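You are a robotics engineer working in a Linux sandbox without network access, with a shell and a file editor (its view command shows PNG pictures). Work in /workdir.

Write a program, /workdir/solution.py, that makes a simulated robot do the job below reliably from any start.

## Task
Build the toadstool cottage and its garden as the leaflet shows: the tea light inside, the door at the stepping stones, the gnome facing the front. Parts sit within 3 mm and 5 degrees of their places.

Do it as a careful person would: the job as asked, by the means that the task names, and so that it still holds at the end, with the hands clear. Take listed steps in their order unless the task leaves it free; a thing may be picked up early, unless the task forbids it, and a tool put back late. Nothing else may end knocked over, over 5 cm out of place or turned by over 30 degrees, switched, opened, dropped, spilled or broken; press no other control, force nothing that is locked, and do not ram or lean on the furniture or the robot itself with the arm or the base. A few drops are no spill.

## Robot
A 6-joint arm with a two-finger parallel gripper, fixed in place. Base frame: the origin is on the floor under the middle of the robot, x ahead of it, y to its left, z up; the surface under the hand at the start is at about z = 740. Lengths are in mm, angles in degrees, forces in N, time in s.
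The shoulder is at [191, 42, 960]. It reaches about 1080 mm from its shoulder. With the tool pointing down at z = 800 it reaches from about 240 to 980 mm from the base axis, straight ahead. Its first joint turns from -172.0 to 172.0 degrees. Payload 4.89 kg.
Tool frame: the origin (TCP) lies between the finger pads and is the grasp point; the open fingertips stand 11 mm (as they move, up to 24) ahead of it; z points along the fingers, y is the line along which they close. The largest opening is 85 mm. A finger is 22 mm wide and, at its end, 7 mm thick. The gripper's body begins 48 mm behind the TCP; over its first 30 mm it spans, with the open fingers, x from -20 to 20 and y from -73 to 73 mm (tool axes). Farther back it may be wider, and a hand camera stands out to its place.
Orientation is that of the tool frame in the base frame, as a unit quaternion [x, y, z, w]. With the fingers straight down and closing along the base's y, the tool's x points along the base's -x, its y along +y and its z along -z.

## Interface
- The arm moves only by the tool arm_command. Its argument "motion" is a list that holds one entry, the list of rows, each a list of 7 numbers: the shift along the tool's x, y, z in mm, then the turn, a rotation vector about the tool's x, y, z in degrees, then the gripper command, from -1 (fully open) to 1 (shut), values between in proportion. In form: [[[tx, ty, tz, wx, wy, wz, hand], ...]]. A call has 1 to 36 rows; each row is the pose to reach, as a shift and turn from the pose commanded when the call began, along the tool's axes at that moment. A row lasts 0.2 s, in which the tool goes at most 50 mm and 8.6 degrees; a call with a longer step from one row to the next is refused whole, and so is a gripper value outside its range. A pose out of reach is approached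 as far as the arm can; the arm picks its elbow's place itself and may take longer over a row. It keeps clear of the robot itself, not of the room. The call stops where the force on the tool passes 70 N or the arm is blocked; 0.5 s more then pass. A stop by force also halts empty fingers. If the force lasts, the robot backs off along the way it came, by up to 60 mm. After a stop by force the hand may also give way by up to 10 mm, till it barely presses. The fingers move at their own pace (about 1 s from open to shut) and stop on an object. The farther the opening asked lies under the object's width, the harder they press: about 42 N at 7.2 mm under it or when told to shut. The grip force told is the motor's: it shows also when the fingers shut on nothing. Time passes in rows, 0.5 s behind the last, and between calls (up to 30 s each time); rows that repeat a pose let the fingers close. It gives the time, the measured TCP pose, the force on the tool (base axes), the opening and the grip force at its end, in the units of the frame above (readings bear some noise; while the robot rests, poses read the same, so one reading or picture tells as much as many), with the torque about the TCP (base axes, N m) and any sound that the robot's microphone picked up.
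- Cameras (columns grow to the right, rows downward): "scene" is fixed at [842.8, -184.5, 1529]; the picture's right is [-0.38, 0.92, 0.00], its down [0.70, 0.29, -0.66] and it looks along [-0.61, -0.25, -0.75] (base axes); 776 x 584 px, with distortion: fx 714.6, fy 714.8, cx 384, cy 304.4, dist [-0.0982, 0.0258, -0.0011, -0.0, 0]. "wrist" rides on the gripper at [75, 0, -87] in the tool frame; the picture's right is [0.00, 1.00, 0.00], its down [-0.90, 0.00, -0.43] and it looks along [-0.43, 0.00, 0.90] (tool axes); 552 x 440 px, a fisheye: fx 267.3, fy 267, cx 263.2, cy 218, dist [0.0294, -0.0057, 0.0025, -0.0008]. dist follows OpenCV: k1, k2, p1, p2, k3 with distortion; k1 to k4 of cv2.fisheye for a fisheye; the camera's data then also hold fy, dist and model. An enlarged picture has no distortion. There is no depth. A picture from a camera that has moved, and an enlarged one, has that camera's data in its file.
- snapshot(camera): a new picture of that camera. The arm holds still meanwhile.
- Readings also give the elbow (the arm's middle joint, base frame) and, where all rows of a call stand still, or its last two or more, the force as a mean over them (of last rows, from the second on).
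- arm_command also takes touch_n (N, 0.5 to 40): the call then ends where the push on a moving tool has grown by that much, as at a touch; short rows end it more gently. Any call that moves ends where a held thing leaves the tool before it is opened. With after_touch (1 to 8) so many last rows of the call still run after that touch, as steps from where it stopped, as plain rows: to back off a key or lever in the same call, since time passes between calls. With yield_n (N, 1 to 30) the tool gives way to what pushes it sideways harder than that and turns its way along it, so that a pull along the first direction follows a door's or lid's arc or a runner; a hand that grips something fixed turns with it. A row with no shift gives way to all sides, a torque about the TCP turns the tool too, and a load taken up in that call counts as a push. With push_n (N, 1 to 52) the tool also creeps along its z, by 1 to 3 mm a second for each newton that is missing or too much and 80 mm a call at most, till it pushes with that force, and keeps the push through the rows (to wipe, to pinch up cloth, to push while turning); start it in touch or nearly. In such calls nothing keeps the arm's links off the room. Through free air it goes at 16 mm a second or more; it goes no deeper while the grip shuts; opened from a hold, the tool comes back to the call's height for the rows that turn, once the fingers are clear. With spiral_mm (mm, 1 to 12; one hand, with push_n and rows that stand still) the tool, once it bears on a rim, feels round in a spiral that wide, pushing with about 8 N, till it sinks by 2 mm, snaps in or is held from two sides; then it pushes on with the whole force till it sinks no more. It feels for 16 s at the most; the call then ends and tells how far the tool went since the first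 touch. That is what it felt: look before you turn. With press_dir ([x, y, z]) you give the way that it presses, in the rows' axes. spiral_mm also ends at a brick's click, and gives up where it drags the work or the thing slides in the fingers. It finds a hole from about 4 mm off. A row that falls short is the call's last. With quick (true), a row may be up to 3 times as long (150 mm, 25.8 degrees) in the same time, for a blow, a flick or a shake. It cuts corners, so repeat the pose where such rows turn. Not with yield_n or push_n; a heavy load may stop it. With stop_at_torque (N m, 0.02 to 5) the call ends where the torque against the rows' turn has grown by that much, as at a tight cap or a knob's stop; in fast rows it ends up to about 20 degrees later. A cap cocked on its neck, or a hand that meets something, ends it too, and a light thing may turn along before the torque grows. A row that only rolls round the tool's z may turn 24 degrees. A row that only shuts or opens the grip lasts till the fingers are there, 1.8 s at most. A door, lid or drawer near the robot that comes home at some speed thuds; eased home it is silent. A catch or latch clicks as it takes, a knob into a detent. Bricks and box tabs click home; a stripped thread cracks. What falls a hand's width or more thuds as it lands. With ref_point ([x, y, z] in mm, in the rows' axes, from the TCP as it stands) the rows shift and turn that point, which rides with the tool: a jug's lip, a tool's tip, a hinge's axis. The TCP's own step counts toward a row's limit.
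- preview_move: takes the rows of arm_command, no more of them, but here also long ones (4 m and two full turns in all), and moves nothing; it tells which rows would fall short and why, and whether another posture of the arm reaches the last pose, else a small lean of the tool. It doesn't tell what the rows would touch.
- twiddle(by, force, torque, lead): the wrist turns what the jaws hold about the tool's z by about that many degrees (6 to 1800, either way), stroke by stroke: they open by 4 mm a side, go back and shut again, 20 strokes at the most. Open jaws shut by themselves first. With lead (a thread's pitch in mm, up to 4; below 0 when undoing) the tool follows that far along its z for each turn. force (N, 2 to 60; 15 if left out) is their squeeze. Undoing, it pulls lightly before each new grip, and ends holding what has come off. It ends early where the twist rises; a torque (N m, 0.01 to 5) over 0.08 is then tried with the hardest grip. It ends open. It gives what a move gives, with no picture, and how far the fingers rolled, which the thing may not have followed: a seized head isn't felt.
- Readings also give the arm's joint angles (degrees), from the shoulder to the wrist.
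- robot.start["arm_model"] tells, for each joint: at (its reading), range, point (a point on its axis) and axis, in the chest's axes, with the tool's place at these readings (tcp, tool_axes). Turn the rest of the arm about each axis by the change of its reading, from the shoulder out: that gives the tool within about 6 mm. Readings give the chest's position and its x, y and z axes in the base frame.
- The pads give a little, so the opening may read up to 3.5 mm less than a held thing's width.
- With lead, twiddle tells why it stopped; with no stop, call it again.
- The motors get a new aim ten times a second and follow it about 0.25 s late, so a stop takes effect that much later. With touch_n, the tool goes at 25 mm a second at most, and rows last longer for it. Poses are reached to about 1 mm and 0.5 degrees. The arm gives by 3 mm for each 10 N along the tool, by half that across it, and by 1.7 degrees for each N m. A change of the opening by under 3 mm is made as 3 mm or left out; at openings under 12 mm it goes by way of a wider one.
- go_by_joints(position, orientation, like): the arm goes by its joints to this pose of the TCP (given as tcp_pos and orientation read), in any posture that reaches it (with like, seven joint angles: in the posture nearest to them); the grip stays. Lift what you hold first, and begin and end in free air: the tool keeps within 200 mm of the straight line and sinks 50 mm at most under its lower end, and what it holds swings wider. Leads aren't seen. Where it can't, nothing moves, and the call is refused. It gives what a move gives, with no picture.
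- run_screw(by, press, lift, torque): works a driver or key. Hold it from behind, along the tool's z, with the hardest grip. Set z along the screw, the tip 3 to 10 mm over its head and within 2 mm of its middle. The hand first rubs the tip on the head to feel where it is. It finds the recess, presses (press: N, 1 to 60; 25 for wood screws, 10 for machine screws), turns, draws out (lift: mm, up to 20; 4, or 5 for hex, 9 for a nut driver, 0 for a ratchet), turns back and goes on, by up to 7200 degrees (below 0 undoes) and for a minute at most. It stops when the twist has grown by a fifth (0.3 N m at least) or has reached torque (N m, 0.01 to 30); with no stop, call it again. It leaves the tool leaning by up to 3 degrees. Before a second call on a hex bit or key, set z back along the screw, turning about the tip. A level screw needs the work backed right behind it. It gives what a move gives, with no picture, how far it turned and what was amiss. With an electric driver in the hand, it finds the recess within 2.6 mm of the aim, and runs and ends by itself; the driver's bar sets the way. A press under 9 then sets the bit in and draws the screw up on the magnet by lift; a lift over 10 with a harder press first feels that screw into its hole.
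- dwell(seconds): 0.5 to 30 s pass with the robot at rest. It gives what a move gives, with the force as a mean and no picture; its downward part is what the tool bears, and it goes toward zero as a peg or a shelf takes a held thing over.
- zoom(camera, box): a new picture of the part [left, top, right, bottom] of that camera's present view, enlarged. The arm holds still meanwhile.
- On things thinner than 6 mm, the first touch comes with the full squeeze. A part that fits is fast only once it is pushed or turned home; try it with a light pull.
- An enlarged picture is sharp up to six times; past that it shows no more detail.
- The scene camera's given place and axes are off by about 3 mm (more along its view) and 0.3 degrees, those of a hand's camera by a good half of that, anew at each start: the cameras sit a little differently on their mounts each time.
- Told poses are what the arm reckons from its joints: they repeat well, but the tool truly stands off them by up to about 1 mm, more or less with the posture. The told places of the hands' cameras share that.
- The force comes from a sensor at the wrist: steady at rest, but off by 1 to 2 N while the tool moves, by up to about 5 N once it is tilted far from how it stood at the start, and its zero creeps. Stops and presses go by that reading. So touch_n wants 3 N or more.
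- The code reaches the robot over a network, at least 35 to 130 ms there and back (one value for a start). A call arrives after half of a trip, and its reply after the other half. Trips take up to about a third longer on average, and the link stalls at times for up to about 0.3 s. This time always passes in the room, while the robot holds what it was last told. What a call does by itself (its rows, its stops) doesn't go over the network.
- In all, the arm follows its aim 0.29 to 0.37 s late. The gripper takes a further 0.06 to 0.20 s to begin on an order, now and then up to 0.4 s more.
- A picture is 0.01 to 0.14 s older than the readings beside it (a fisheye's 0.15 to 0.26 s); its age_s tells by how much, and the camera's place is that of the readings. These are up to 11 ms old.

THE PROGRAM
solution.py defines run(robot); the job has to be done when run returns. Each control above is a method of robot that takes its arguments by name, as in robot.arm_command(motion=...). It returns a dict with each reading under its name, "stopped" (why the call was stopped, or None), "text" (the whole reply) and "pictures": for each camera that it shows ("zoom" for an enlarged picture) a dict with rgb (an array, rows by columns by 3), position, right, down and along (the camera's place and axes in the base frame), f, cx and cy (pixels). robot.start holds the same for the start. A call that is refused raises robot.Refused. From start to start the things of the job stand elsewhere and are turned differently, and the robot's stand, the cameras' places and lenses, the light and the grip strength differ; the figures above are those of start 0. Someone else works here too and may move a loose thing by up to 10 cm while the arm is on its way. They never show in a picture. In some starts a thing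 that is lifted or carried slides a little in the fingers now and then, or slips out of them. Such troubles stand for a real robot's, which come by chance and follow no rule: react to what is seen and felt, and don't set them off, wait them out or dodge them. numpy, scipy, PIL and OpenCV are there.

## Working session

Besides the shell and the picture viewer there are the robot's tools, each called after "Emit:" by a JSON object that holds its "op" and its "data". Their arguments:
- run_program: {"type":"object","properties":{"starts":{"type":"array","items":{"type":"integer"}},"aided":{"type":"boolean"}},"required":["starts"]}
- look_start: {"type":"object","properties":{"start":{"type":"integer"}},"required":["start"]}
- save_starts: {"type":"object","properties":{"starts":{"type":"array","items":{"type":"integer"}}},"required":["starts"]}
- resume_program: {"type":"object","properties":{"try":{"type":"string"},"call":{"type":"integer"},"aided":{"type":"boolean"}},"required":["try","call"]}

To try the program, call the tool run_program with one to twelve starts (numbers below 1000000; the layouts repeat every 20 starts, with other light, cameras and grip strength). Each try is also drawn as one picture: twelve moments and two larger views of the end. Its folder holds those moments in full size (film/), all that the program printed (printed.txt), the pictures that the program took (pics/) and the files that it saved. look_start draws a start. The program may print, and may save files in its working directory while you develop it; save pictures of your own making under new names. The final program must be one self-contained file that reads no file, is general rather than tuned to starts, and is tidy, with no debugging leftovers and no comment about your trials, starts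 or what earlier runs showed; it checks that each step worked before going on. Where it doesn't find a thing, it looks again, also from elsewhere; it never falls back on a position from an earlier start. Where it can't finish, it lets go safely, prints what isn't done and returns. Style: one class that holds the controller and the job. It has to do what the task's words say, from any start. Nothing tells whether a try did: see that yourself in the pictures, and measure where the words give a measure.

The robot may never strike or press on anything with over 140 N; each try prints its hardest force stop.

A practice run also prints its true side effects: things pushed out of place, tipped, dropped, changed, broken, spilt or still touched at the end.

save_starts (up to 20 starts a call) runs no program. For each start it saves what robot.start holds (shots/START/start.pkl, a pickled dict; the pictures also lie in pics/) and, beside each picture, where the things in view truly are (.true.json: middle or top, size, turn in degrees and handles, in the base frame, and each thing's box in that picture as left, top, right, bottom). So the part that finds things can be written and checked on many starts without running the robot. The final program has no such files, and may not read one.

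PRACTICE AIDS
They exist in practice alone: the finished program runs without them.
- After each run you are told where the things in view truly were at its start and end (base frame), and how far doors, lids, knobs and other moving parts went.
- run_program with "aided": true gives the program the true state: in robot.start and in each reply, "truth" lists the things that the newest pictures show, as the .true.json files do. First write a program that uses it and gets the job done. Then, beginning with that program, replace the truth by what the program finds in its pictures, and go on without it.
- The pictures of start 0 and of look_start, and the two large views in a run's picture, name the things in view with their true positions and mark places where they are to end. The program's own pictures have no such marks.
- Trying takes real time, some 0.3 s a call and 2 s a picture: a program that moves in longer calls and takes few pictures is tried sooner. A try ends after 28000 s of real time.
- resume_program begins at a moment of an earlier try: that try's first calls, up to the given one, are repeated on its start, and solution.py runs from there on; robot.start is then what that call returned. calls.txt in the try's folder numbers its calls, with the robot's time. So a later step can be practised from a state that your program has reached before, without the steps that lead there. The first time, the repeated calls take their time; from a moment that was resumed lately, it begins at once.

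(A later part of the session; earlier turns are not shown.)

```bash
cd /workdir && cat src/c_vision.py src/d_hand.py
```

```text
# --------------------------------------------------------------------------------------------- vision

FAINT_EDGE = 0.008
CELL = 2.5

# Log of red / green, of blue / green and of the brightness against the lawn's, then how much each varies.
COLOURS = {
    "lawn": (-0.52, -0.65, 0.0, 0.09, 0.12, 0.6), "fir": (-0.55, -0.28, -0.4, 0.2, 0.1, 0.7),
    "red": (1.08, -0.05, -0.2, 0.3, 0.12, 0.7), "white": (0.005, 0.0, 0.8, 0.045, 0.06, 0.5),
    "cream": (0.04, -0.085, 0.55, 0.045, 0.06, 0.7), "grey": (-0.02, 0.05, 0.3, 0.05, 0.07, 0.6),
    "board": (0.13, -0.225, 0.6, 0.06, 0.09, 0.6), "wood": (0.23, -0.305, 0.1, 0.07, 0.1, 0.8),
    "bark": (0.28, -0.2, -0.3, 0.12, 0.15, 0.6), "rack": (0.245, -0.19, -0.3, 0.09, 0.13, 0.5),
    "blue": (-0.19, 0.43, -0.1, 0.18, 0.2, 0.7), "orange": (0.68, -0.65, 0.1, 0.17, 0.22, 0.7),
    "pink": (0.26, -0.1, 0.5, 0.1, 0.1, 0.7), "yellow": (0.22, -0.71, 0.15, 0.1, 0.28, 0.7),
    "dark": (0.0, -0.2, -1.0, 0.7, 0.4, 1.0)}


def camera_pose(picture):
    T = np.eye(4)
    T[:3, :3] = np.array([picture["right"], picture["down"], picture["along"]]).T
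    T[:3, :3] = Rotation.from_matrix(T[:3, :3]).as_matrix()
    T[:3, 3] = picture["position"]
    return T


def through_lens(lens, local):
    """Pixels of points given in the camera's frame."""
    xy = local[..., :2] / np.maximum(local[..., 2:], 1e-3)
    if lens.get("model") == "fisheye":
        r = np.linalg.norm(xy, axis=-1, keepdims=True) + 1e-9
        theta = np.arctan(r)
        xy = xy / r * theta * np.polyval([*lens["dist"][3::-1], 1], theta ** 2)
    elif lens.get("model") == "radial":
        k1, k2, _, _, k3 = lens["dist"]
        xy = xy * np.polyval([k3, k2, k1, 1], np.minimum(np.square(xy).sum(-1, keepdims=True), 1))
    return xy * [lens["f"], lens.get("fy", lens["f"])] + [lens["cx"], lens["cy"]]


def make_view(picture, camera, cast=(0, 0, 4.4)):
    """A picture made ready for measuring: brightness and two colour differences, evenly scaled."""
    rgb = picture["rgb"].astype(np.float32)
    red, green, blue = cv2.split(cv2.GaussianBlur(rgb, (0, 0), 1.0))
    bright = (red + green + blue) / 3
    level = cv2.GaussianBlur(bright, (0, 0), 12) + 0.5 * bright.mean() + 5
    channels = cv2.merge([0.7 * bright, red - green, (red + green) / 2 - blue])
    red, green, blue = np.log(red + 4), np.log(green + 4), np.log(blue + 4)
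    tint = cv2.merge([red - green, blue - green, (red + green + blue) / 3]) - np.float32(cast)
    return Record(lens={k: v for k, v in picture.items() if k != "rgb"}, camera=camera, rgb=rgb,
                  channels=channels, level=level, tint=tint, maps={}, others=[], hand=None)


def project(view, points):
    return through_lens(view.lens, apply(inverse(view.camera), points))


def in_picture(view, pixels, margin=3):
    height, width = view.level.shape
    return np.all((pixels > margin) & (pixels < [width - 1 - margin, height - 1 - margin]), axis=-1)


def sample(image, pixels):
    """The image's values at the pixels (rows x columns x 2)."""
    pixels = np.clip(pixels, -9, 9999).astype(np.float32)
    return cv2.remap(image, pixels[..., 0], pixels[..., 1], cv2.INTER_LINEAR, borderMode=cv2.BORDER_REPLICATE)


def likeness(view, colour):
    """A map of how much each pixel is of that colour (0 to 1)."""
    if colour not in view.maps:
        middle, spread = np.float32(COLOURS[colour]).reshape(2, 3)
        view.maps[colour] = np.exp(-0.5 * np.square((view.tint - middle) / spread).sum(-1))
    return view.maps[colour]


def edge_field(view, blur):
    """A map of edge strength (0 to 1) times the cosine and the sine of twice the edge normal's angle."""
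    blur = 2 ** (round(2 * np.log2(max(blur, 1))) / 2)
    if blur not in view.maps:
        gx = cv2.Sobel(view.channels, cv2.CV_32F, 1, 0, scale=1 / 8) / view.level[..., None]
        gy = cv2.Sobel(view.channels, cv2.CV_32F, 0, 1, scale=1 / 8) / view.level[..., None]
        xx, yy, xy = (cv2.GaussianBlur((a * b).sum(-1), (0, 0), blur) for a, b in ((gx, gx), (gy, gy), (gx, gy)))
        view.maps[blur] = cv2.merge([xx - yy, 2 * xy]) / (xx + yy + FAINT_EDGE ** 2)[..., None]
    return view.maps[blur]


def doubled(normals):
    return np.stack([normals[..., 0] ** 2 - normals[..., 1] ** 2, 2 * normals[..., 0] * normals[..., 1]], -1)


def trace(view, shape, T, most=500):
    """The body's edges in a view: points (body frame), pixels, normals and pixels per mm."""
    E = visible_edges(shape, T, view.camera[:3, 3], view.others)
    pixels = project(view, apply(T, E[:, :3]))
    along = project(view, apply(T, E[:, :3] + 0.1 * E[:, 3:])) - pixels
    scale = view.lens["f"] / np.maximum(apply(inverse(view.camera) @ T, E[:, :3])[:, 2], 1)
    keep = np.flatnonzero(in_picture(view, pixels) & (np.linalg.norm(along, axis=1) > 0.03 * scale))
    keep = keep[::1 + len(keep) // most]
    return Record(points=E[keep, :3], pixels=pixels[keep], scale=scale[keep],
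                  normals=unit(along[keep]) @ [[0, 1], [-1, 0]])


def edge_offsets(view, edges, reach):
    """For each traced point: how far (mm) along its normal the picture has an edge, and how clear it is."""
    scale = np.median(edges.scale)
    pace = max(1.0, scale / 5)
    half = int(np.ceil(max(2.5, reach * scale / pace))) + 1
    steps = np.arange(-half, half + 1) * pace
    lines = edges.pixels[:, None] + steps[:, None] * edges.normals[:, None]
    side = (edges.normals @ [[0, 1], [-1, 0]])[:, None] * max(1.0, 0.3 * scale)
    profile = sum(sample(view.channels, lines + k * side) for k in range(-2, 3)) / 5
    slope = np.linalg.norm(profile[:, 2:] - profile[:, :-2], axis=-1) / 2
    slope /= sample(view.level, edges.pixels[:, None])
    middle = slope[:, 1:-1]
    peaks = (middle >= slope[:, :-2]) & (middle > slope[:, 2:])
    clear = middle ** 2 / (middle ** 2 + FAINT_EDGE ** 2)
    best = np.argmax(peaks * clear * np.sqrt(middle) * np.exp(-1.5 * (steps[2:-2] / steps[-2]) ** 2), axis=1)
    rows = np.arange(len(best))
    a, b, c = (slope[rows, best + k] for k in range(3))
    between = np.clip((a - c) / (2 * (a - 2 * b + c) - 1e-9), -0.5, 0.5)
    return (steps[2:-2][best] + pace * between) / edges.scale, (peaks * clear)[rows, best]


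def fit_edges(views, shape, place, spread, reaches):
    """Least squares on edge offsets.  place(v) gives the body's pose in each view's camera frame."""
    spread = np.asarray(spread, float)
    free = np.flatnonzero(spread > 0)
    v = np.zeros(len(spread))
    for reach in reaches:
        local = place(v)
        probes = [place(v + 0.01 * np.eye(len(v))[k]) for k in free]
        rows, offsets, weights = [], [], []
        for i, view in enumerate(views):
            edges = trace(view, shape, view.camera @ local[i])
            if len(edges.points) < 8:
                continue
            offset, clear = edge_offsets(view, edges, reach)
            moves = [through_lens(view.lens, apply(p[i], edges.points)) - edges.pixels for p in probes]
            rows.append(np.einsum("knd,nd->nk", moves, edges.normals) / (0.01 * edges.scale[:, None]))
            offsets.append(offset)
            weights.append(clear / (0.3 ** 2 + (1.0 / edges.scale) ** 2) * min(1.0, 100 / len(offset)))
        if not rows:
            break
        J, offset, weight = np.vstack(rows), np.concatenate(offsets), np.concatenate(weights)
        step = np.zeros(len(free))
        for width in reach * np.array([1.0, 0.6, 0.4, 0.3]):
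            w = weight / (1 + ((offset - J @ step) / max(width, 0.2)) ** 2) ** 2
            normal = J.T @ (J * w[:, None]) + np.diag(spread[free] ** -2)
            step = np.linalg.solve(normal, J.T @ (w * offset) - v[free] / spread[free] ** 2)
        v[free] += step
    return v


def refine(views, shape, T, spread, axes=None, reaches=(2.0, 1.2, 0.7, 0.5)):
    """The pose near T that suits the views best.  spread: how far it may be off along and about the axes."""
    axes = pose(*apply(T, shape.middle)) if axes is None else axes
    cameras = [inverse(view.camera) for view in views]
    tail = inverse(axes) @ T

    def place(v):
        moved = axes @ nudge(v) @ tail
        return [c @ moved for c in cameras]

    return axes @ nudge(fit_edges(views, shape, place, spread, reaches)) @ tail


def template(shape, T, eye, others=(), most=60):
    """What the eye sees of the placed body: edge points, their directions, skin points and their colours."""
    E = visible_edges(shape, T, eye)
    E = E[thinned(E, most)]
    skin, colours = visible_skin(shape, T, eye, most=3 * most)
    keep = thinned(skin, most)
    points, skin, colours = apply(T, E[:, :3]), apply(T, skin[keep]), colours[keep]
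    edges_seen, skin_seen = ~hidden(points, eye, others, 0.4), ~hidden(skin, eye, others, 0.02)
    return Record(points=points[edges_seen], directions=E[edges_seen, 3:] @ T[:3, :3].T, all_points=len(points),
                  skin=skin[skin_seen], colours=colours[skin_seen], all_skin=len(skin))


def slide(view, model, shifts, slack):
    """How well a template suits a view at each shift: sums for edges and colours, and the points counted."""
    sums = np.zeros((4, len(shifts)))
    if len(model.points) < 4 or len(model.skin) < 4:
        return sums
    back = inverse(view.camera)
    moves = (shifts @ back[:3, :3].T).astype(np.float32)
    middle = apply(back, model.skin.mean(0)) + moves
    seen = np.flatnonzero(in_picture(view, through_lens(view.lens, middle), -80) & (middle[:, 2] > 20))
    if not len(seen):
        return sums
    moves, points = moves[seen, None], apply(back, model.points)
    pixels = through_lens(view.lens, points.astype(np.float32) + moves)
    ends = through_lens(view.lens, (points + model.directions @ back[:3, :3].T).astype(np.float32) + moves)
    field = sample(edge_field(view, slack * view.lens["f"] / np.median(middle[seen, 2])), pixels)
    inside = in_picture(view, pixels) / model.all_points
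    sums[:2, seen] = -(np.sum(field * doubled(unit(ends - pixels)), -1) * inside).sum(1), inside.sum(1)
    for colour in set(model.colours):
        pixels = through_lens(view.lens, apply(back, model.skin[model.colours == colour]).astype(np.float32) + moves)
        inside = in_picture(view, pixels) / model.all_skin
        sums[2:, seen] += (sample(likeness(view, colour), pixels) * inside).sum(1), inside.sum(1)
    return sums


def merit(sums):
    """One figure (0 to 1) from the sums that slide gives."""
    return np.sqrt(np.maximum(sums[0], 0) / np.maximum(sums[1], 0.5) * sums[2] / np.maximum(sums[3], 0.5))


def grid(reach, step):
    marks = np.arange(-round(reach / step), round(reach / step) + 1) * step
    return np.array([(x, y, 0) for x in marks for y in marks], float)


def best_near(views, shape, poses, shifts, slack, most=60):
    """The best of these poses and shifts, and its merit."""
    best = (0.0, poses[0])
    for T in poses:
        merits = merit(sum(slide(view, template(shape, T, view.camera[:3, 3], view.others, most), shifts, slack)
                           for view in views))
        if merits.max() > best[0]:
            best = (merits.max(), shifted(T, shifts[merits.argmax()]))
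    return best


def rating(views, shape, T):
    return best_near(views, shape, [T], np.zeros((1, 3)), 0.35, 200)[0]


def showing(views, shape, T):
    """The views that the body's place falls into."""
    corners = apply(T, shape.cloud[thinned(shape.cloud, 40)])
    return [view for view in views if in_picture(view, project(view, corners)).mean() > 0.3]


def chart(views, points, margin):
    """A top view of the ground round the points; its layers, one for each height and cue, are made on demand."""
    low, high = np.min(points, 0)[:2] - margin, np.max(points, 0)[:2] + margin
    ground = np.stack(np.meshgrid(*(np.arange(a, b, CELL) for a, b in zip(low, high))), -1)
    return Record(views=views, ground=ground, wanted=np.ones(ground.shape[:2]), pixels={}, layers={})


def layer(area, cue, height):
    """A colour's likeness or the edge field at that height, as the mean over the chart's views."""
    height = 6 * round(height / 6)
    if height not in area.pixels:
        points = np.dstack([area.ground, np.full(area.ground.shape[:2], height)])
        area.pixels[height] = [project(view, points).astype(np.float32) for view in area.views]
    if (cue, height) not in area.layers:
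        total, count = 0, 0
        for view, pixels in zip(area.views, area.pixels[height]):
            inside = in_picture(view, pixels)
            if not inside.any():
                continue
            if cue == "edges":
                ahead = np.gradient(pixels, axis=1)
                blur = 0.7 * np.median(np.linalg.norm(ahead[inside], axis=-1))
                field = sample(edge_field(view, blur), pixels)
                values = -field.view(np.complex64)[..., 0] * np.conj(unit(ahead).view(np.complex64)[..., 0]) ** 2
            else:
                values = sample(likeness(view, cue), pixels)
            total, count = total + values * inside, count + inside.astype(np.float32)
        area.layers[cue, height] = total / np.maximum(count, 1) + np.zeros(area.ground.shape[:2], np.float32)
    return area.layers[cue, height]


def sweep(area, shape, rests, yaws):
    """Yields likely poses, the likeliest first: each resting pose is tried at every yaw all over the chart."""
    size = np.array(area.ground.shape[:2])

    def summed(terms):
        total = np.zeros(size, np.float32)
        for values, point, factor in terms:
            by = np.clip((point[1::-1] / CELL).round().astype(int), -size, size)
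            source, target = (tuple(slice(max(0, d), n + min(0, d)) for d, n in zip(way, size)) for way in (by, -by))
            total[target] += np.real(values[source] * factor)
        return np.maximum(total, 0) / max(len(terms), 1)

    poses, best, which = [], np.zeros(size), np.zeros(size, int)
    for rest in rests:
        model = template(shape, rest, rest[:3, 3] + (0, 0, 1e5), most=50)
        flat = np.abs(model.directions[:, 2]) < 0.9
        model.points, model.directions = model.points[flat], model.directions[flat]
        for yaw in yaws:
            turn = pose(yaw=yaw)
            ways = np.exp(2j * np.angle(apply(turn, model.directions) @ [1, 1j, 0])).astype(np.complex64)
            edges = summed([(layer(area, "edges", p[2]), p, way) for p, way in zip(apply(turn, model.points), ways)])
            colours = summed([(layer(area, c, p[2]), p, 1) for p, c in zip(apply(turn, model.skin), model.colours)])
            merits = np.sqrt(edges * colours) * area.wanted
            which[merits > best] = len(poses)
            best = np.maximum(best, merits)
            poses.append(turn @ rest)
    while best.max() > 0.12:
        cell = np.unravel_index(best.argmax(), best.shape)
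        yield shifted(poses[which[cell]], (*area.ground[cell], 0))
        best[np.linalg.norm(area.ground - area.ground[cell], axis=-1) < min(0.5 * shape.radius, 25)] = 0


# ------------------------------------------------------------------------------------------- the hand
# The hand's frame is the tool's, turned so that z points from the fingertips to the wrist.  The fingers
# close along y and the camera sits on the -x side.

TOOL = np.diag([-1.0, 1.0, -1.0, 1.0])
OPEN = 85.0
TABLE_HEIGHT = 740.0
ARM_OFFSET = 191.0


def finger_reach(opening):
    """How far the fingertips stand ahead of the TCP."""
    return np.interp(opening, (0, 20, 40, 60, 85), (24.1, 23.9, 22.3, 19.0, 10.8))


def hand_boxes(opening):
    """Boxes round the hand, as ranges along x, y and z; the camera's comes first."""
    tip, half = -finger_reach(opening), opening / 2
    boxes = [((-98, -30), (-22, 22), (80, 118)), ((35, 57), (-17, 17), (82, 122)),
             ((-35, 35), (-35, 35), (90, 280)), ((-20, 20), (-73, 73), (48, 95))]
    links = [(7, 7, tip, tip + 4), (11, 7, tip + 3, tip + 38), (7.5, 14, tip + 6, tip + 42),
             (14, 25, tip + 40, 48), (14, 46 - half / 3, 33, 48)]
    for side, (x, thickness, low, high) in itertools.product((-1, 1), links):
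        boxes.append(((-x, x), sorted((side * half, side * (half + thickness))), (low, high)))
    return np.array(boxes, float)


def lowest(boxes, T):
    return (boxes * T[2, :3, None]).min(2).sum(1).min() + T[2, 3]


def gap(cloud, boxes, poses):
    """The least distance (25 at most) between the points and the boxes at any of the poses."""
    least = 25.0
    low, high = boxes[:, :, 0].astype(np.float32), boxes[:, :, 1].astype(np.float32)
    for T in poses:
        local = apply(inverse(T), cloud[cloud[:, 2] > lowest(boxes, T) - least]).astype(np.float32)
        local = local[np.all((local > low.min(0) - least) & (local < high.max(0) + least), axis=1), None]
        outside = np.maximum(np.maximum(low - local, local - high), 0)
        least = np.sqrt(np.square(outside).sum(-1).min(initial=least ** 2))
    return least


def neutral_yaw(position):
    """The hand's yaw at which the last joint is in the middle of its range."""
    x, y = position[:2]
    return np.degrees(np.arctan2(y, x) - np.arcsin(ARM_OFFSET / max(np.hypot(x, y), 1.5 * ARM_OFFSET)))


def wrist_turn(T):
    return wrap(heading(T) - neutral_yaw(T[:3, 3]))


def clearance(others, own, floor, hand, grip, lifts):
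    """The room that the opened hand has at a piece, and at heights above it; others and own are point clouds."""
    boxes = hand_boxes(grip.opening)
    floor = min(floor, own[:, 2].min())
    low = min(lowest(boxes, hand), lowest(hand_boxes(grip.width), hand))
    if abs(wrist_turn(hand)) > 155 or lean(hand) > 65 or low < floor + 1:
        return 0.0
    room = gap(own, boxes, [hand])
    if room < 1.5:
        return 0.0
    near = (others[:, 2] > floor + 0.5) & (np.abs(others[:, :2] - hand[:2, 3]).max(1) < 130 + 3 * lean(hand))
    return min(room + 2, gap(others[near], boxes, [raised(hand, z) for z in lifts]))


def between(A, B, pace, turn=8.0):
    """Poses from A (left out) to B, at most pace mm apart, turning the way that the wrist's range allows."""
    ends = []
    for T in (A, B):
        yaw, pitch, roll = Rotation.from_matrix(T[:3, :3]).as_euler("ZYX", degrees=True)
        neutral = neutral_yaw(T[:3, 3])
        ends.append(np.r_[T[:3, 3], neutral + wrap(yaw - neutral), pitch, roll])
    change = ends[1] - ends[0]
    swing = np.linalg.norm(change[3:5]) + abs(change[5])
    count = int(max(1, np.ceil(np.linalg.norm(change[:3]) / pace), np.ceil(swing / turn)))
    return [pose(*(ends[0] + change * k / count)) for k in range(1, count + 1)]


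def through(poses, pace, turn=8.0):
    return [T for A, B in zip(poses, poses[1:]) for T in between(A, B, pace, turn)]


def alike(kind, T):
    """The poses in which the piece looks as it does at T."""
    count = kind.turns or 24
    return [T @ pose(yaw=360 * k / count) for k in range(count)]


def deviation(kind, A, B):
    """By how many mm and degrees two poses of a piece differ."""
    shift = np.linalg.norm(apply(A, kind.shape.middle) - apply(B, kind.shape.middle))
    turn = min(angle_between(T, B) for T in alike(kind, A)) if kind.turns else lean(inverse(A) @ B)
    return shift, turn


def grips(kind):
    """All ways to hold a piece, the best first.  Each has the hand's pose in the piece's frame."""
    found = []
    for p in kind.pinches:
        for off, side in itertools.product(range(-p.play, max(p.play, 1), 15), (0, 180)):
            for pitch, less, room in itertools.product(range(-60, 61, 15), (0, 3, 6), (14, 7)):
                cost = p.cost + abs(pitch) / 15 + less / 2 + (room < 10) + (off / 35) ** 2 * (kind.turns == 1)
                hand = pose(*p.at, p.direction + side + off, pitch) @ pose(z=finger_reach(p.width) - p.bite + less)
                found.append(Record(cost=cost, hand=hand, at=p.at, width=p.width, opening=min(OPEN, p.width + room)))
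    return sorted(found, key=lambda grip: grip.cost)


def search_pattern(step, rings):
    """Sideways offsets, from the middle outward."""
    offsets = [np.zeros(3)]
    for ring in range(1, rings + 1):
        angles = (np.arange(6 * ring) * (1 + 6 * (ring // 2)) % (6 * ring)) * 2 * np.pi / (6 * ring)
        offsets += list(ring * step * np.c_[np.cos(angles), np.sin(angles), 0 * angles])
    return offsets
```

```bash
cd /workdir && sed -n 1,420p src/e_builder.py
```

```text
# -------------------------------------------------------------------------------------------- the job

SEEN = 0.45
SURE = 0.68
TRIES = 3


class CottageBuilder:
    """Controls the arm and builds the cottage.  A step that goes wrong raises RuntimeError."""

    def __init__(self, robot):
        self.robot = robot
        self.note(robot.start)
        self.opening = OPEN
        self.lens = robot.start["pictures"]["wrist"]
        self.mount = inverse(self.hand) @ camera_pose(self.lens)
        self.mount_error = np.eye(4)
        self.told_offset = np.zeros(3)
        self.cast = np.array([0, 0, 4.4])
        self.kinds = make_kinds()
        self.steps = make_steps()
        self.plate_shape = body(plate_solids())
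        self.plate = self.board = None
        self.fixtures = []
        self.slots = []
        self.pieces = [Record(kind=self.kinds[step.name], at=None, last=None) for step in self.steps]
        self.held = None
        self.finger_middles = [0.0]

    def run(self):
        try:
            self.find_plate()
            self.find_kit()
            for step in self.steps:
                self.carry_out(step)
        except (RuntimeError, self.robot.Refused) as trouble:
            print("Stopped:", trouble)
        self.withdraw()
        missing = [step.name for step in self.steps if step.piece is None]
        print("Not done: " + ", ".join(missing) if missing else "The cottage and its garden are built.")

    # ---- the arm

    def note(self, reading):
        self.reading = reading
        tool = np.eye(4)
        tool[:3, :3] = Rotation.from_quat(reading["orientation"]).as_matrix()
        tool[:3, 3] = reading["tcp_pos"]
        self.hand = tool @ TOOL

    def rows(self, path):
        steps = [inverse(self.hand @ TOOL) @ T @ TOOL for T in path]
        return [[[*D[:3, 3].tolist(), *Rotation.from_matrix(D[:3, :3]).as_rotvec(degrees=True).tolist(),
                  1 - 2 * self.opening / OPEN] for D in steps]]

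    def follow(self, path, **options):
        """Runs through the poses; tells whether the arm went all the way without a stop."""
        while path:
            count = next((k for k, T in enumerate(path) if k == 36 or angle_between(self.hand, T) > 165), len(path))
            self.note(self.robot.arm_command(motion=self.rows(path[:count]), **options))
            if self.held and self.reading["width"] < self.held.width - 2.5:
                piece, self.held = self.held.piece, None
                piece.last = self.hand
                raise RuntimeError(f"the {piece.kind.name} slipped out of the fingers")
            if self.reading["stopped"] or distance(self.hand, path[count - 1]) > 6:
                return False
            path = path[count:]
        return True

    def move(self, *poses):
        if not self.follow(through([self.hand, *poses], 30 if self.held else 42)):
            raise RuntimeError(f"the arm did not get there ({self.reading['stopped']})")

    def settle(self, goal):
        """Takes out the last fraction of a millimetre that the joints' friction leaves."""
        self.move(goal)
        for _ in range(4):
            error = goal[:3, 3] - self.hand[:3, 3]
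            if np.linalg.norm(error[:2]) < 0.25:
                break
            self.follow([shifted(self.hand, 0.7 * error)] * 2)

    def feel_down(self, level, force, slow=()):
        """Lowers the TCP to that level or to a touch, slowly near the levels given; tells if nothing touched."""
        heights = [self.hand[2, 3]]
        while heights[-1] > level:
            near = any(abs(heights[-1] - z) < 4.5 for z in slow)
            heights.append(max(level, heights[-1] - (1 if near else 3)))
        return self.follow([raised(self.hand, z - heights[0]) for z in heights[1:]], touch_n=force)

    def set_fingers(self, opening):
        if opening != self.opening:
            self.opening = opening
            self.follow([self.hand] * 3)

    def in_reach(self, *poses):
        path = through(poses, 60, 30)
        path = [path[k] for k in thinned(path, 36)]
        if max(abs(wrist_turn(T)) for T in poses[1:]) > 160:
            return False
        return "every row is in reach" in self.robot.preview_move(motion=self.rows(path))["text"]

    def outline(self):
        """Boxes round the hand and what it holds."""
        if not self.held:
            return np.vstack([hand_boxes(self.opening), hand_boxes(self.reading["width"])])
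        cloud = apply(self.held.pose, self.held.piece.kind.shape.cloud)
        return np.vstack([hand_boxes(self.held.width), [np.c_[cloud.min(0), cloud.max(0)]]])

    def route(self, goal, *beyond):
        """Corners of a clear way to the goal (up, across, down), or None."""
        boxes, cloud = self.outline(), self.obstacles()
        height = max(self.hand[2, 3], goal[2, 3])
        if distance(raised(self.hand, height - self.hand[2, 3]), raised(goal, height - goal[2, 3])) > 40:
            height = max(height, *(self.floor + 95 + T[2, 3] - lowest(boxes, T) for T in (self.hand, goal)))
        for away in (0, 35, 80, 140):
            for extra in range(0, 240, 20):
                tops = [shifted(T, (*away * unit(T[:2, 3]), height + extra - T[2, 3])) for T in (self.hand, goal)]
                corners = [self.hand, *tops, goal]
                across = through(corners if away else tops, 20, 12)
                if gap(cloud, boxes, across[2:-3] if away else across) > 11:
                    if self.in_reach(*corners, *beyond):
                        return corners[1:]
                    break
        return None

    def travel(self, goal, way=None):
        way = way or self.route(goal)
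        if way is None:
            raise RuntimeError("there is no clear way for the hand")
        for corner in way:
            if distance(self.hand, corner) > 2 or angle_between(self.hand, corner) > 1:
                self.move(corner)

    # ---- what is known of the table

    @property
    def floor(self):
        return TABLE_HEIGHT + BOARD_THICKNESS if self.plate is None else self.plate[2, 3] - PLATE_THICKNESS

    def bodies(self, but=None):
        return self.fixtures + [(p.kind.shape, p.at) for p in self.pieces if p.at is not None and p is not but]

    def obstacles(self, but=None):
        return np.vstack([np.zeros((1, 3)), *(apply(T, shape.cloud) for shape, T in self.bodies(but))])

    def level_under(self, point):
        """The height of the table, board, plate or rack under a point."""
        levels = [self.floor - BOARD_THICKNESS]
        for shape, T in self.fixtures:
            top = T[2, 3] + shape.cloud[:, 2].max()
            if share_inside(np.array([[*point[:2], top - 1]]), [(shape, T)]):
                levels.append(top)
        return max(levels)

    # ---- the camera

    def photograph(self, point, radius):
        """An enlarged picture of what lies within the radius of a point."""
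        local = apply(inverse(self.hand @ self.mount), point)
        half = radius * self.lens["f"] / np.linalg.norm(local)
        middle = through_lens(self.lens, local)
        height, width = self.lens["rgb"].shape[:2]
        part = np.clip([*(middle - half), *(middle + half)], 0, [width, height] * 2).astype(int).tolist()
        picture = self.robot.zoom(camera="wrist", box=part)["pictures"]["zoom"]
        told = shifted(camera_pose(picture), -self.told_offset)
        view = make_view(picture, told @ self.mount_error, self.cast)
        view.hand = told @ inverse(self.mount)
        view.fingers = body([solid(box(*b), "dark", 12) for b in hand_boxes(self.reading["width"])[1:]])
        return view

    def viewpoint(self, point, yaw, slant, span, pitch=0):
        """The hand's pose from which the camera sees the point that far off, at that slant to the fingers."""
        sight = span * np.array([np.sin(np.radians(slant)), 0, -np.cos(np.radians(slant))])
        return pose(*point, yaw, pitch) @ pose(*(-sight - self.mount[:3, 3]))

    def look_from(self, viewpoints, point, radius):
        """A picture from the first of the viewpoints that the hand can get to, or None."""
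        self.opening = OPEN
        cloud, boxes = self.obstacles(), hand_boxes(OPEN)
        for T in viewpoints:
            if abs(wrist_turn(T)) < 155 and gap(cloud, boxes, [T]) > 14 and self.in_reach(self.hand, T):
                way = self.route(T)
                if way:
                    self.travel(T, way)
                    self.follow([self.hand])
                    return self.photograph(point, radius)
        return None

    def survey(self, points):
        """Wide pictures of the ground round each point."""
        views = []
        for point in points:
            yaw = neutral_yaw(point)
            choices = [self.viewpoint(point, yaw + turn, 12, 290, pitch)
                       for pitch in (0, 15, 30) for turn in (0, -70, 70, -140, 140)]
            views.append(self.look_from(choices, point, 125))
        return [view for view in views if view]

    def look_closely(self, piece, T, earlier):
        """A picture from the side that shows most of the piece, other than the sides of earlier views."""
        shape, others = piece.kind.shape, self.bodies(piece)
        point, choices = apply(T, shape.middle), []
        for yaw, (slant, pitch) in itertools.product(range(0, 360, 30), ((24, 0), (41, 0), (15, 25))):
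            hand = self.viewpoint(point, yaw, slant, 170 + shape.radius, pitch)
            eye = (hand @ self.mount)[:3, 3]
            if abs(wrist_turn(hand)) < 155 and all(unit(eye - point) @ unit(v.camera[:3, 3] - point) < 0.88 for v in earlier):
                worth = len(visible_edges(shape, T, eye, others))
                choices.append((worth * (1 - abs(wrist_turn(hand) - wrist_turn(self.hand)) / 600 - pitch / 60), hand))
        choices.sort(key=lambda choice: -choice[0])
        view = self.look_from([hand for _, hand in choices], point, shape.radius + 14)
        if view is None:
            raise RuntimeError(f"the camera cannot get a view of the {piece.kind.name}")
        return view

    def screen(self, views, piece=None):
        """Tells the views what else is known to stand in them."""
        for view in views:
            view.others = self.bodies(piece) + ([(view.fingers, view.hand)] if view.hand is not None else [])
        return views

    # ---- finding things

    def candidates(self, area, thing, rests, count, piece=None):
        """Rated poses of a thing in a chart, the best first, apart from places that are taken."""
        shape, step = thing.shape, max(3.0, np.degrees(6 / thing.shape.radius))
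        cue, others, found = getattr(thing, "cue", shape), self.bodies(piece), []
        self.screen(area.views, piece)
        for upright, poses in itertools.groupby(rests, lambda T: lean(T) < 1):
            span = 360 if not upright else 360 / thing.turns if thing.turns else step
            guesses = sweep(area, cue, list(poses), np.linspace(0, span, int(np.ceil(span / step)), endpoint=False))
            free = (T for T in itertools.islice(guesses, 12 * count)
                    if share_inside(apply(T, cue.cloud[thinned(cue.cloud, 80)]), others) < 0.35)
            for T in itertools.islice(free, count):
                views = showing(area.views, shape, T)
                if views:
                    turns = (0, -step / 2, step / 2, 180) if thing.turns or not upright else (0,)
                    turned = [turned_about(T, apply(T, shape.middle), turn) for turn in turns]
                    T = best_near(views, shape, turned, grid(7.5, 1.5), 1.0, 100)[1]
                    loose, tipped = piece is not None, not upright
                    spread = (3, 3, 4 * loose, 8 * tipped, 8 * tipped, 4 * (len(turns) > 1))
                    T = refine(views, shape, T, spread, reaches=(4, 3, 1.5, 1))
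                    found.append((rating(views, shape, T), T))
                    if found[-1][0] > SURE:
                        return found[-1:]
        return sorted(found, key=lambda item: -item[0])

    def find_fixture(self, area, thing, level):
        found = self.candidates(area, thing, [pose(z=level)], 6)
        return found[0][1] if found and found[0][0] > 0.4 else None

    def find_square(self, views, shape, guesses):
        """Notes a large thing that stands square to the plate, near one of the guesses."""
        merit, T = best_near(self.screen(views), shape, guesses, grid(120, 4), 2.5, 150)
        if merit > 0.15:
            self.fixtures.append((shape, refine(views, shape, T, (4, 4, 0, 0, 0, 0.5), reaches=(5, 3, 2))))
        return T

    def find_plate(self):
        """Finds the base plate, feels its height and calibrates the hand's camera on its holes."""
        level = self.floor + PLATE_THICKNESS
        picture = self.robot.start["pictures"]["scene"]
        scene = make_view(picture, camera_pose(picture))
        area = chart([scene], [self.hand[:3, 3]], 800)
        tint = sample(scene.tint, project(scene, np.dstack([area.ground, np.full(area.ground.shape[:2], level)])))
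        green = cv2.morphologyEx(np.uint8((tint[..., 0] < -0.25) & (tint[..., 1] < -0.4)), cv2.MORPH_OPEN, np.ones((7, 7)))
        count, labels, sizes, _ = cv2.connectedComponentsWithStats(green)
        if count < 2:
            raise RuntimeError("the base plate is not to be seen")
        lawn = labels == 1 + np.argmax(sizes[1:, cv2.CC_STAT_AREA])
        scene.tint -= np.median(tint[lawn], 0) - np.float32(COLOURS["lawn"][:3])
        middle = np.r_[area.ground[lawn].mean(0), level]
        views = self.survey([middle])
        guess = self.find_fixture(chart(views, [middle], 180), Record(shape=self.plate_shape, turns=1), level)
        if guess is None:
            raise RuntimeError("the base plate is not to be seen")
        self.find_square([scene, *views], make_leaflet(), [guess @ pose(z=-PLATE_THICKNESS, yaw=a) @ pose(y=-180)
                                                          for a in range(0, 360, 90)])
        self.plate = raised(guess, self.feel_level(apply(guess, (-80, 0, 0))) - level)
        self.fixtures.append((self.plate_shape, self.plate))
        self.calibrate()

    def feel_level(self, point):
        above = pose(*point, neutral_yaw(point)) @ pose(z=finger_reach(0))
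        self.opening = 0.0
        self.travel(raised(above, 12))
        if self.feel_down(above[2, 3] - 12, 3, above[2, 3] + np.arange(-8, 9, 8)):
            raise RuntimeError("the base plate is not to be felt")
        level = self.hand[2, 3] - finger_reach(0)
        self.move(raised(self.hand, 40))
        return level

    def calibrate(self):
        """Finds how the camera really sits on the hand, from pictures of the plate's holes from all sides."""
        views, hands = [], []
        for turn, u, pitch in ((-90, -105, 0), (-90, 0, 20), (0, 0, 0), (0, -105, -15), (90, 0, 0), (90, -105, 20)):
            point = apply(self.plate, (u, 15, 0))
            view = self.look_from([self.viewpoint(point, neutral_yaw(point) + turn, 12, 200, pitch)], point, 72)
            if view:
                views.append(view)
                hands.append(self.hand)
        if len(views) < 4:
            raise RuntimeError("the camera cannot get round the base plate")
        terms = np.vstack([np.c_[T[:3, :3], np.eye(3)] for T in hands])
        misses = np.concatenate([(view.camera - T @ self.mount)[:3, 3] for view, T in zip(views, hands)])
        on_hand, self.told_offset = np.linalg.solve(terms.T @ terms + 0.005 * np.eye(6), terms.T @ misses).reshape(2, 3)
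        self.mount = shifted(self.mount, on_hand)
        holes = body(plate_holes())
        told = [shifted(view.camera, -self.told_offset) for view in views]
        v = fit_edges(views, holes, lambda v: [inverse(c @ nudge(v[6:])) @ self.plate @ nudge(v[:6]) for c in told],
                      (10, 10, 0, 0, 0, 2, 3, 3, 4, 0.3, 0.3, 0.3), (6, 5, 4, 3, 2, 1, 0.7, 0.5))
        self.plate[:] = self.plate @ nudge(v[:6])
        self.mount_error = nudge(v[6:])
        tints = []
        for view, camera in zip(views, told):
            view.camera = camera @ self.mount_error
            points, colours = visible_skin(self.plate_shape, self.plate, view.camera[:3, 3])
            pixels = project(view, apply(self.plate, points[colours == "lawn"]))
            tints.append(sample(view.tint, pixels[in_picture(view, pixels), None])[:, 0])
        self.cast = self.cast + np.median(np.vstack(tints), 0) - COLOURS["lawn"][:3]
        if rating(views, holes, self.plate) < SEEN:
            raise RuntimeError("the holes of the base plate are not clear")

    def kit_points(self):
        """Points on the board from which wide pictures show all that belongs to the kit."""
        spots = [(210, 10), (210, 200), (40, 200), (-130, 200), (-290, 190), (-290, 20), (-130, 30), (40, 30)]
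        return apply(self.plate, [(u, v, -10) for u, v in spots])

    def find_kit(self):
        """Finds the board, the racks and the pieces, as far as they show in one survey."""
        area = chart(self.survey(self.kit_points()), self.kit_points(), 180)
        for rack in make_racks(self.kinds):
            T = self.find_fixture(area, rack, self.floor)
            if T is not None:
                self.fixtures.append((rack.bare, T))
                self.slots += [(name, T @ slot) for name, slot in rack.slots]
        middle = raised(self.plate, -PLATE_THICKNESS)
        self.board = self.find_square(area.views, make_board(), [middle, middle @ pose(yaw=90)])
        for name, T in self.slots:
            piece = next(p for p in self.pieces if p.kind.name == name and p.at is None)
            if rating(self.screen(showing(area.views, piece.kind.shape, T)), piece.kind.shape, T) > 0.4:
                piece.at = T
        for kind in self.kinds.values():
            for piece in self.pieces:
                if piece.kind is kind and piece.at is None:
                    found = self.whereabouts(piece, area)
                    piece.at = found[0] if found else None

    def favour_board(self, area):
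        """Makes finds in the chart count the less, the farther they lie off the board."""
        local = apply(inverse(self.board), np.dstack([area.ground, area.wanted]))[..., :2]
        area.wanted = np.interp((np.abs(local) - BOARD_HALF).max(-1), (30, 100), (1, 0.5))

    def whereabouts(self, piece, area):
        """Where the piece may be in a chart, the likeliest pose first."""
        kind = piece.kind
        self.favour_board(area)
        found = self.candidates(area, kind, [pose(z=self.floor)], 3, piece)
        if not found or found[0][0] < 0.6:
            levels = self.floor + np.array([-BOARD_THICKNESS, 0, PLATE_THICKNESS])
            rests = [raised(T, level) for T in (np.eye(4), *kind.lying) for level in levels]
            found += self.candidates(area, kind, rests, 10, piece)
        return [T for merit, T in sorted(found, key=lambda item: -item[0]) if merit > 0.3]

    def fit(self, piece, views, T, reach):
        """The piece's pose near T, and how well it suits the views."""
        kind, shape = piece.kind, piece.kind.shape
        self.screen(views, piece)
        if reach:
            T = best_near(views, shape, [T], grid(reach, 1.0), 0.7)[1]
            if kind.turns == 1:
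                T = best_near(views, shape, [T @ pose(yaw=a) for a in range(0, 360, 15)], grid(1, 1), 0.5, 250)[1]
        spin = 6 * bool(kind.turns)
        free = refine(views, shape, T, (2, 2, 2.5, 3, 3, spin), T @ pose(*shape.middle), (3, 2, 1.2, 0.7))
        choices = [(rating(views, shape, free), free)]
        if lean(free) < 12:
            for level in self.levels_for(kind, free):
                eye, middle = views[0].camera[:3, 3], apply(free, shape.middle)
                if len(views) == 1:
                    middle = eye + (middle - eye) * (level + shape.middle[2] - eye[2]) / (middle[2] - eye[2])
                upright = pose(*middle[:2], level, heading(free)) @ pose(*-shape.middle[:2])
                upright = refine(views, shape, upright, (1.5, 1.5, 0, 0, 0, spin), reaches=(2, 1.2, 0.6))
                choices.append((rating(views, shape, upright) + (0.04 if len(views) > 1 else 0.12), upright))
        T = max(choices, key=lambda choice: choice[0])[1]
        return T, rating(views, shape, T)

    def levels_for(self, kind, T):
        """The heights at which a piece of that kind may stand near T."""
        seats = self.slots + [(step.name, self.plate @ step.place) for step in self.steps]
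        levels = [seat[2, 3] for name, seat in seats if name == kind.name and distance(seat, T) < 8]
        return levels or [self.level_under(T[:3, 3])]

    def confirm(self, piece, T):
        """Looks closely for the piece near T; if it is there, notes its pose and gives the views."""
        views = []
        for _ in range(3 if piece.kind.turns == 1 or lean(T) > 10 else 1):
            views.append(self.look_closely(piece, T, views))
            T, merit = self.fit(piece, views, T, 8 if len(views) == 1 else 3)
        piece.at = T if merit > SEEN else None
        return views if merit > SEEN else None

    def locate(self, piece):
        """Makes sure where the piece is, searching for it if need be.  Gives the close views of it."""
        if piece.at is not None:
            piece.last = piece.at
            views = self.confirm(piece, piece.at)
            if views:
                return views
        regions = [self.kit_points(), self.kit_points() * (1.1, 1.1, 1), self.kit_points() * (0.9, 0.9, 1)]
        if piece.last is not None:
            regions.insert(0, [(*piece.last[:2, 3] + d, self.floor) for d in ((45, 45), (45, -45), (-45, -45), (-45, 45))])
        for points in regions:
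            for T in self.whereabouts(piece, chart(self.survey(points), points, 160))[:3]:
                views = self.confirm(piece, T)
                if views:
                    return views
        raise RuntimeError(f"the {piece.kind.name} is not to be found")
```

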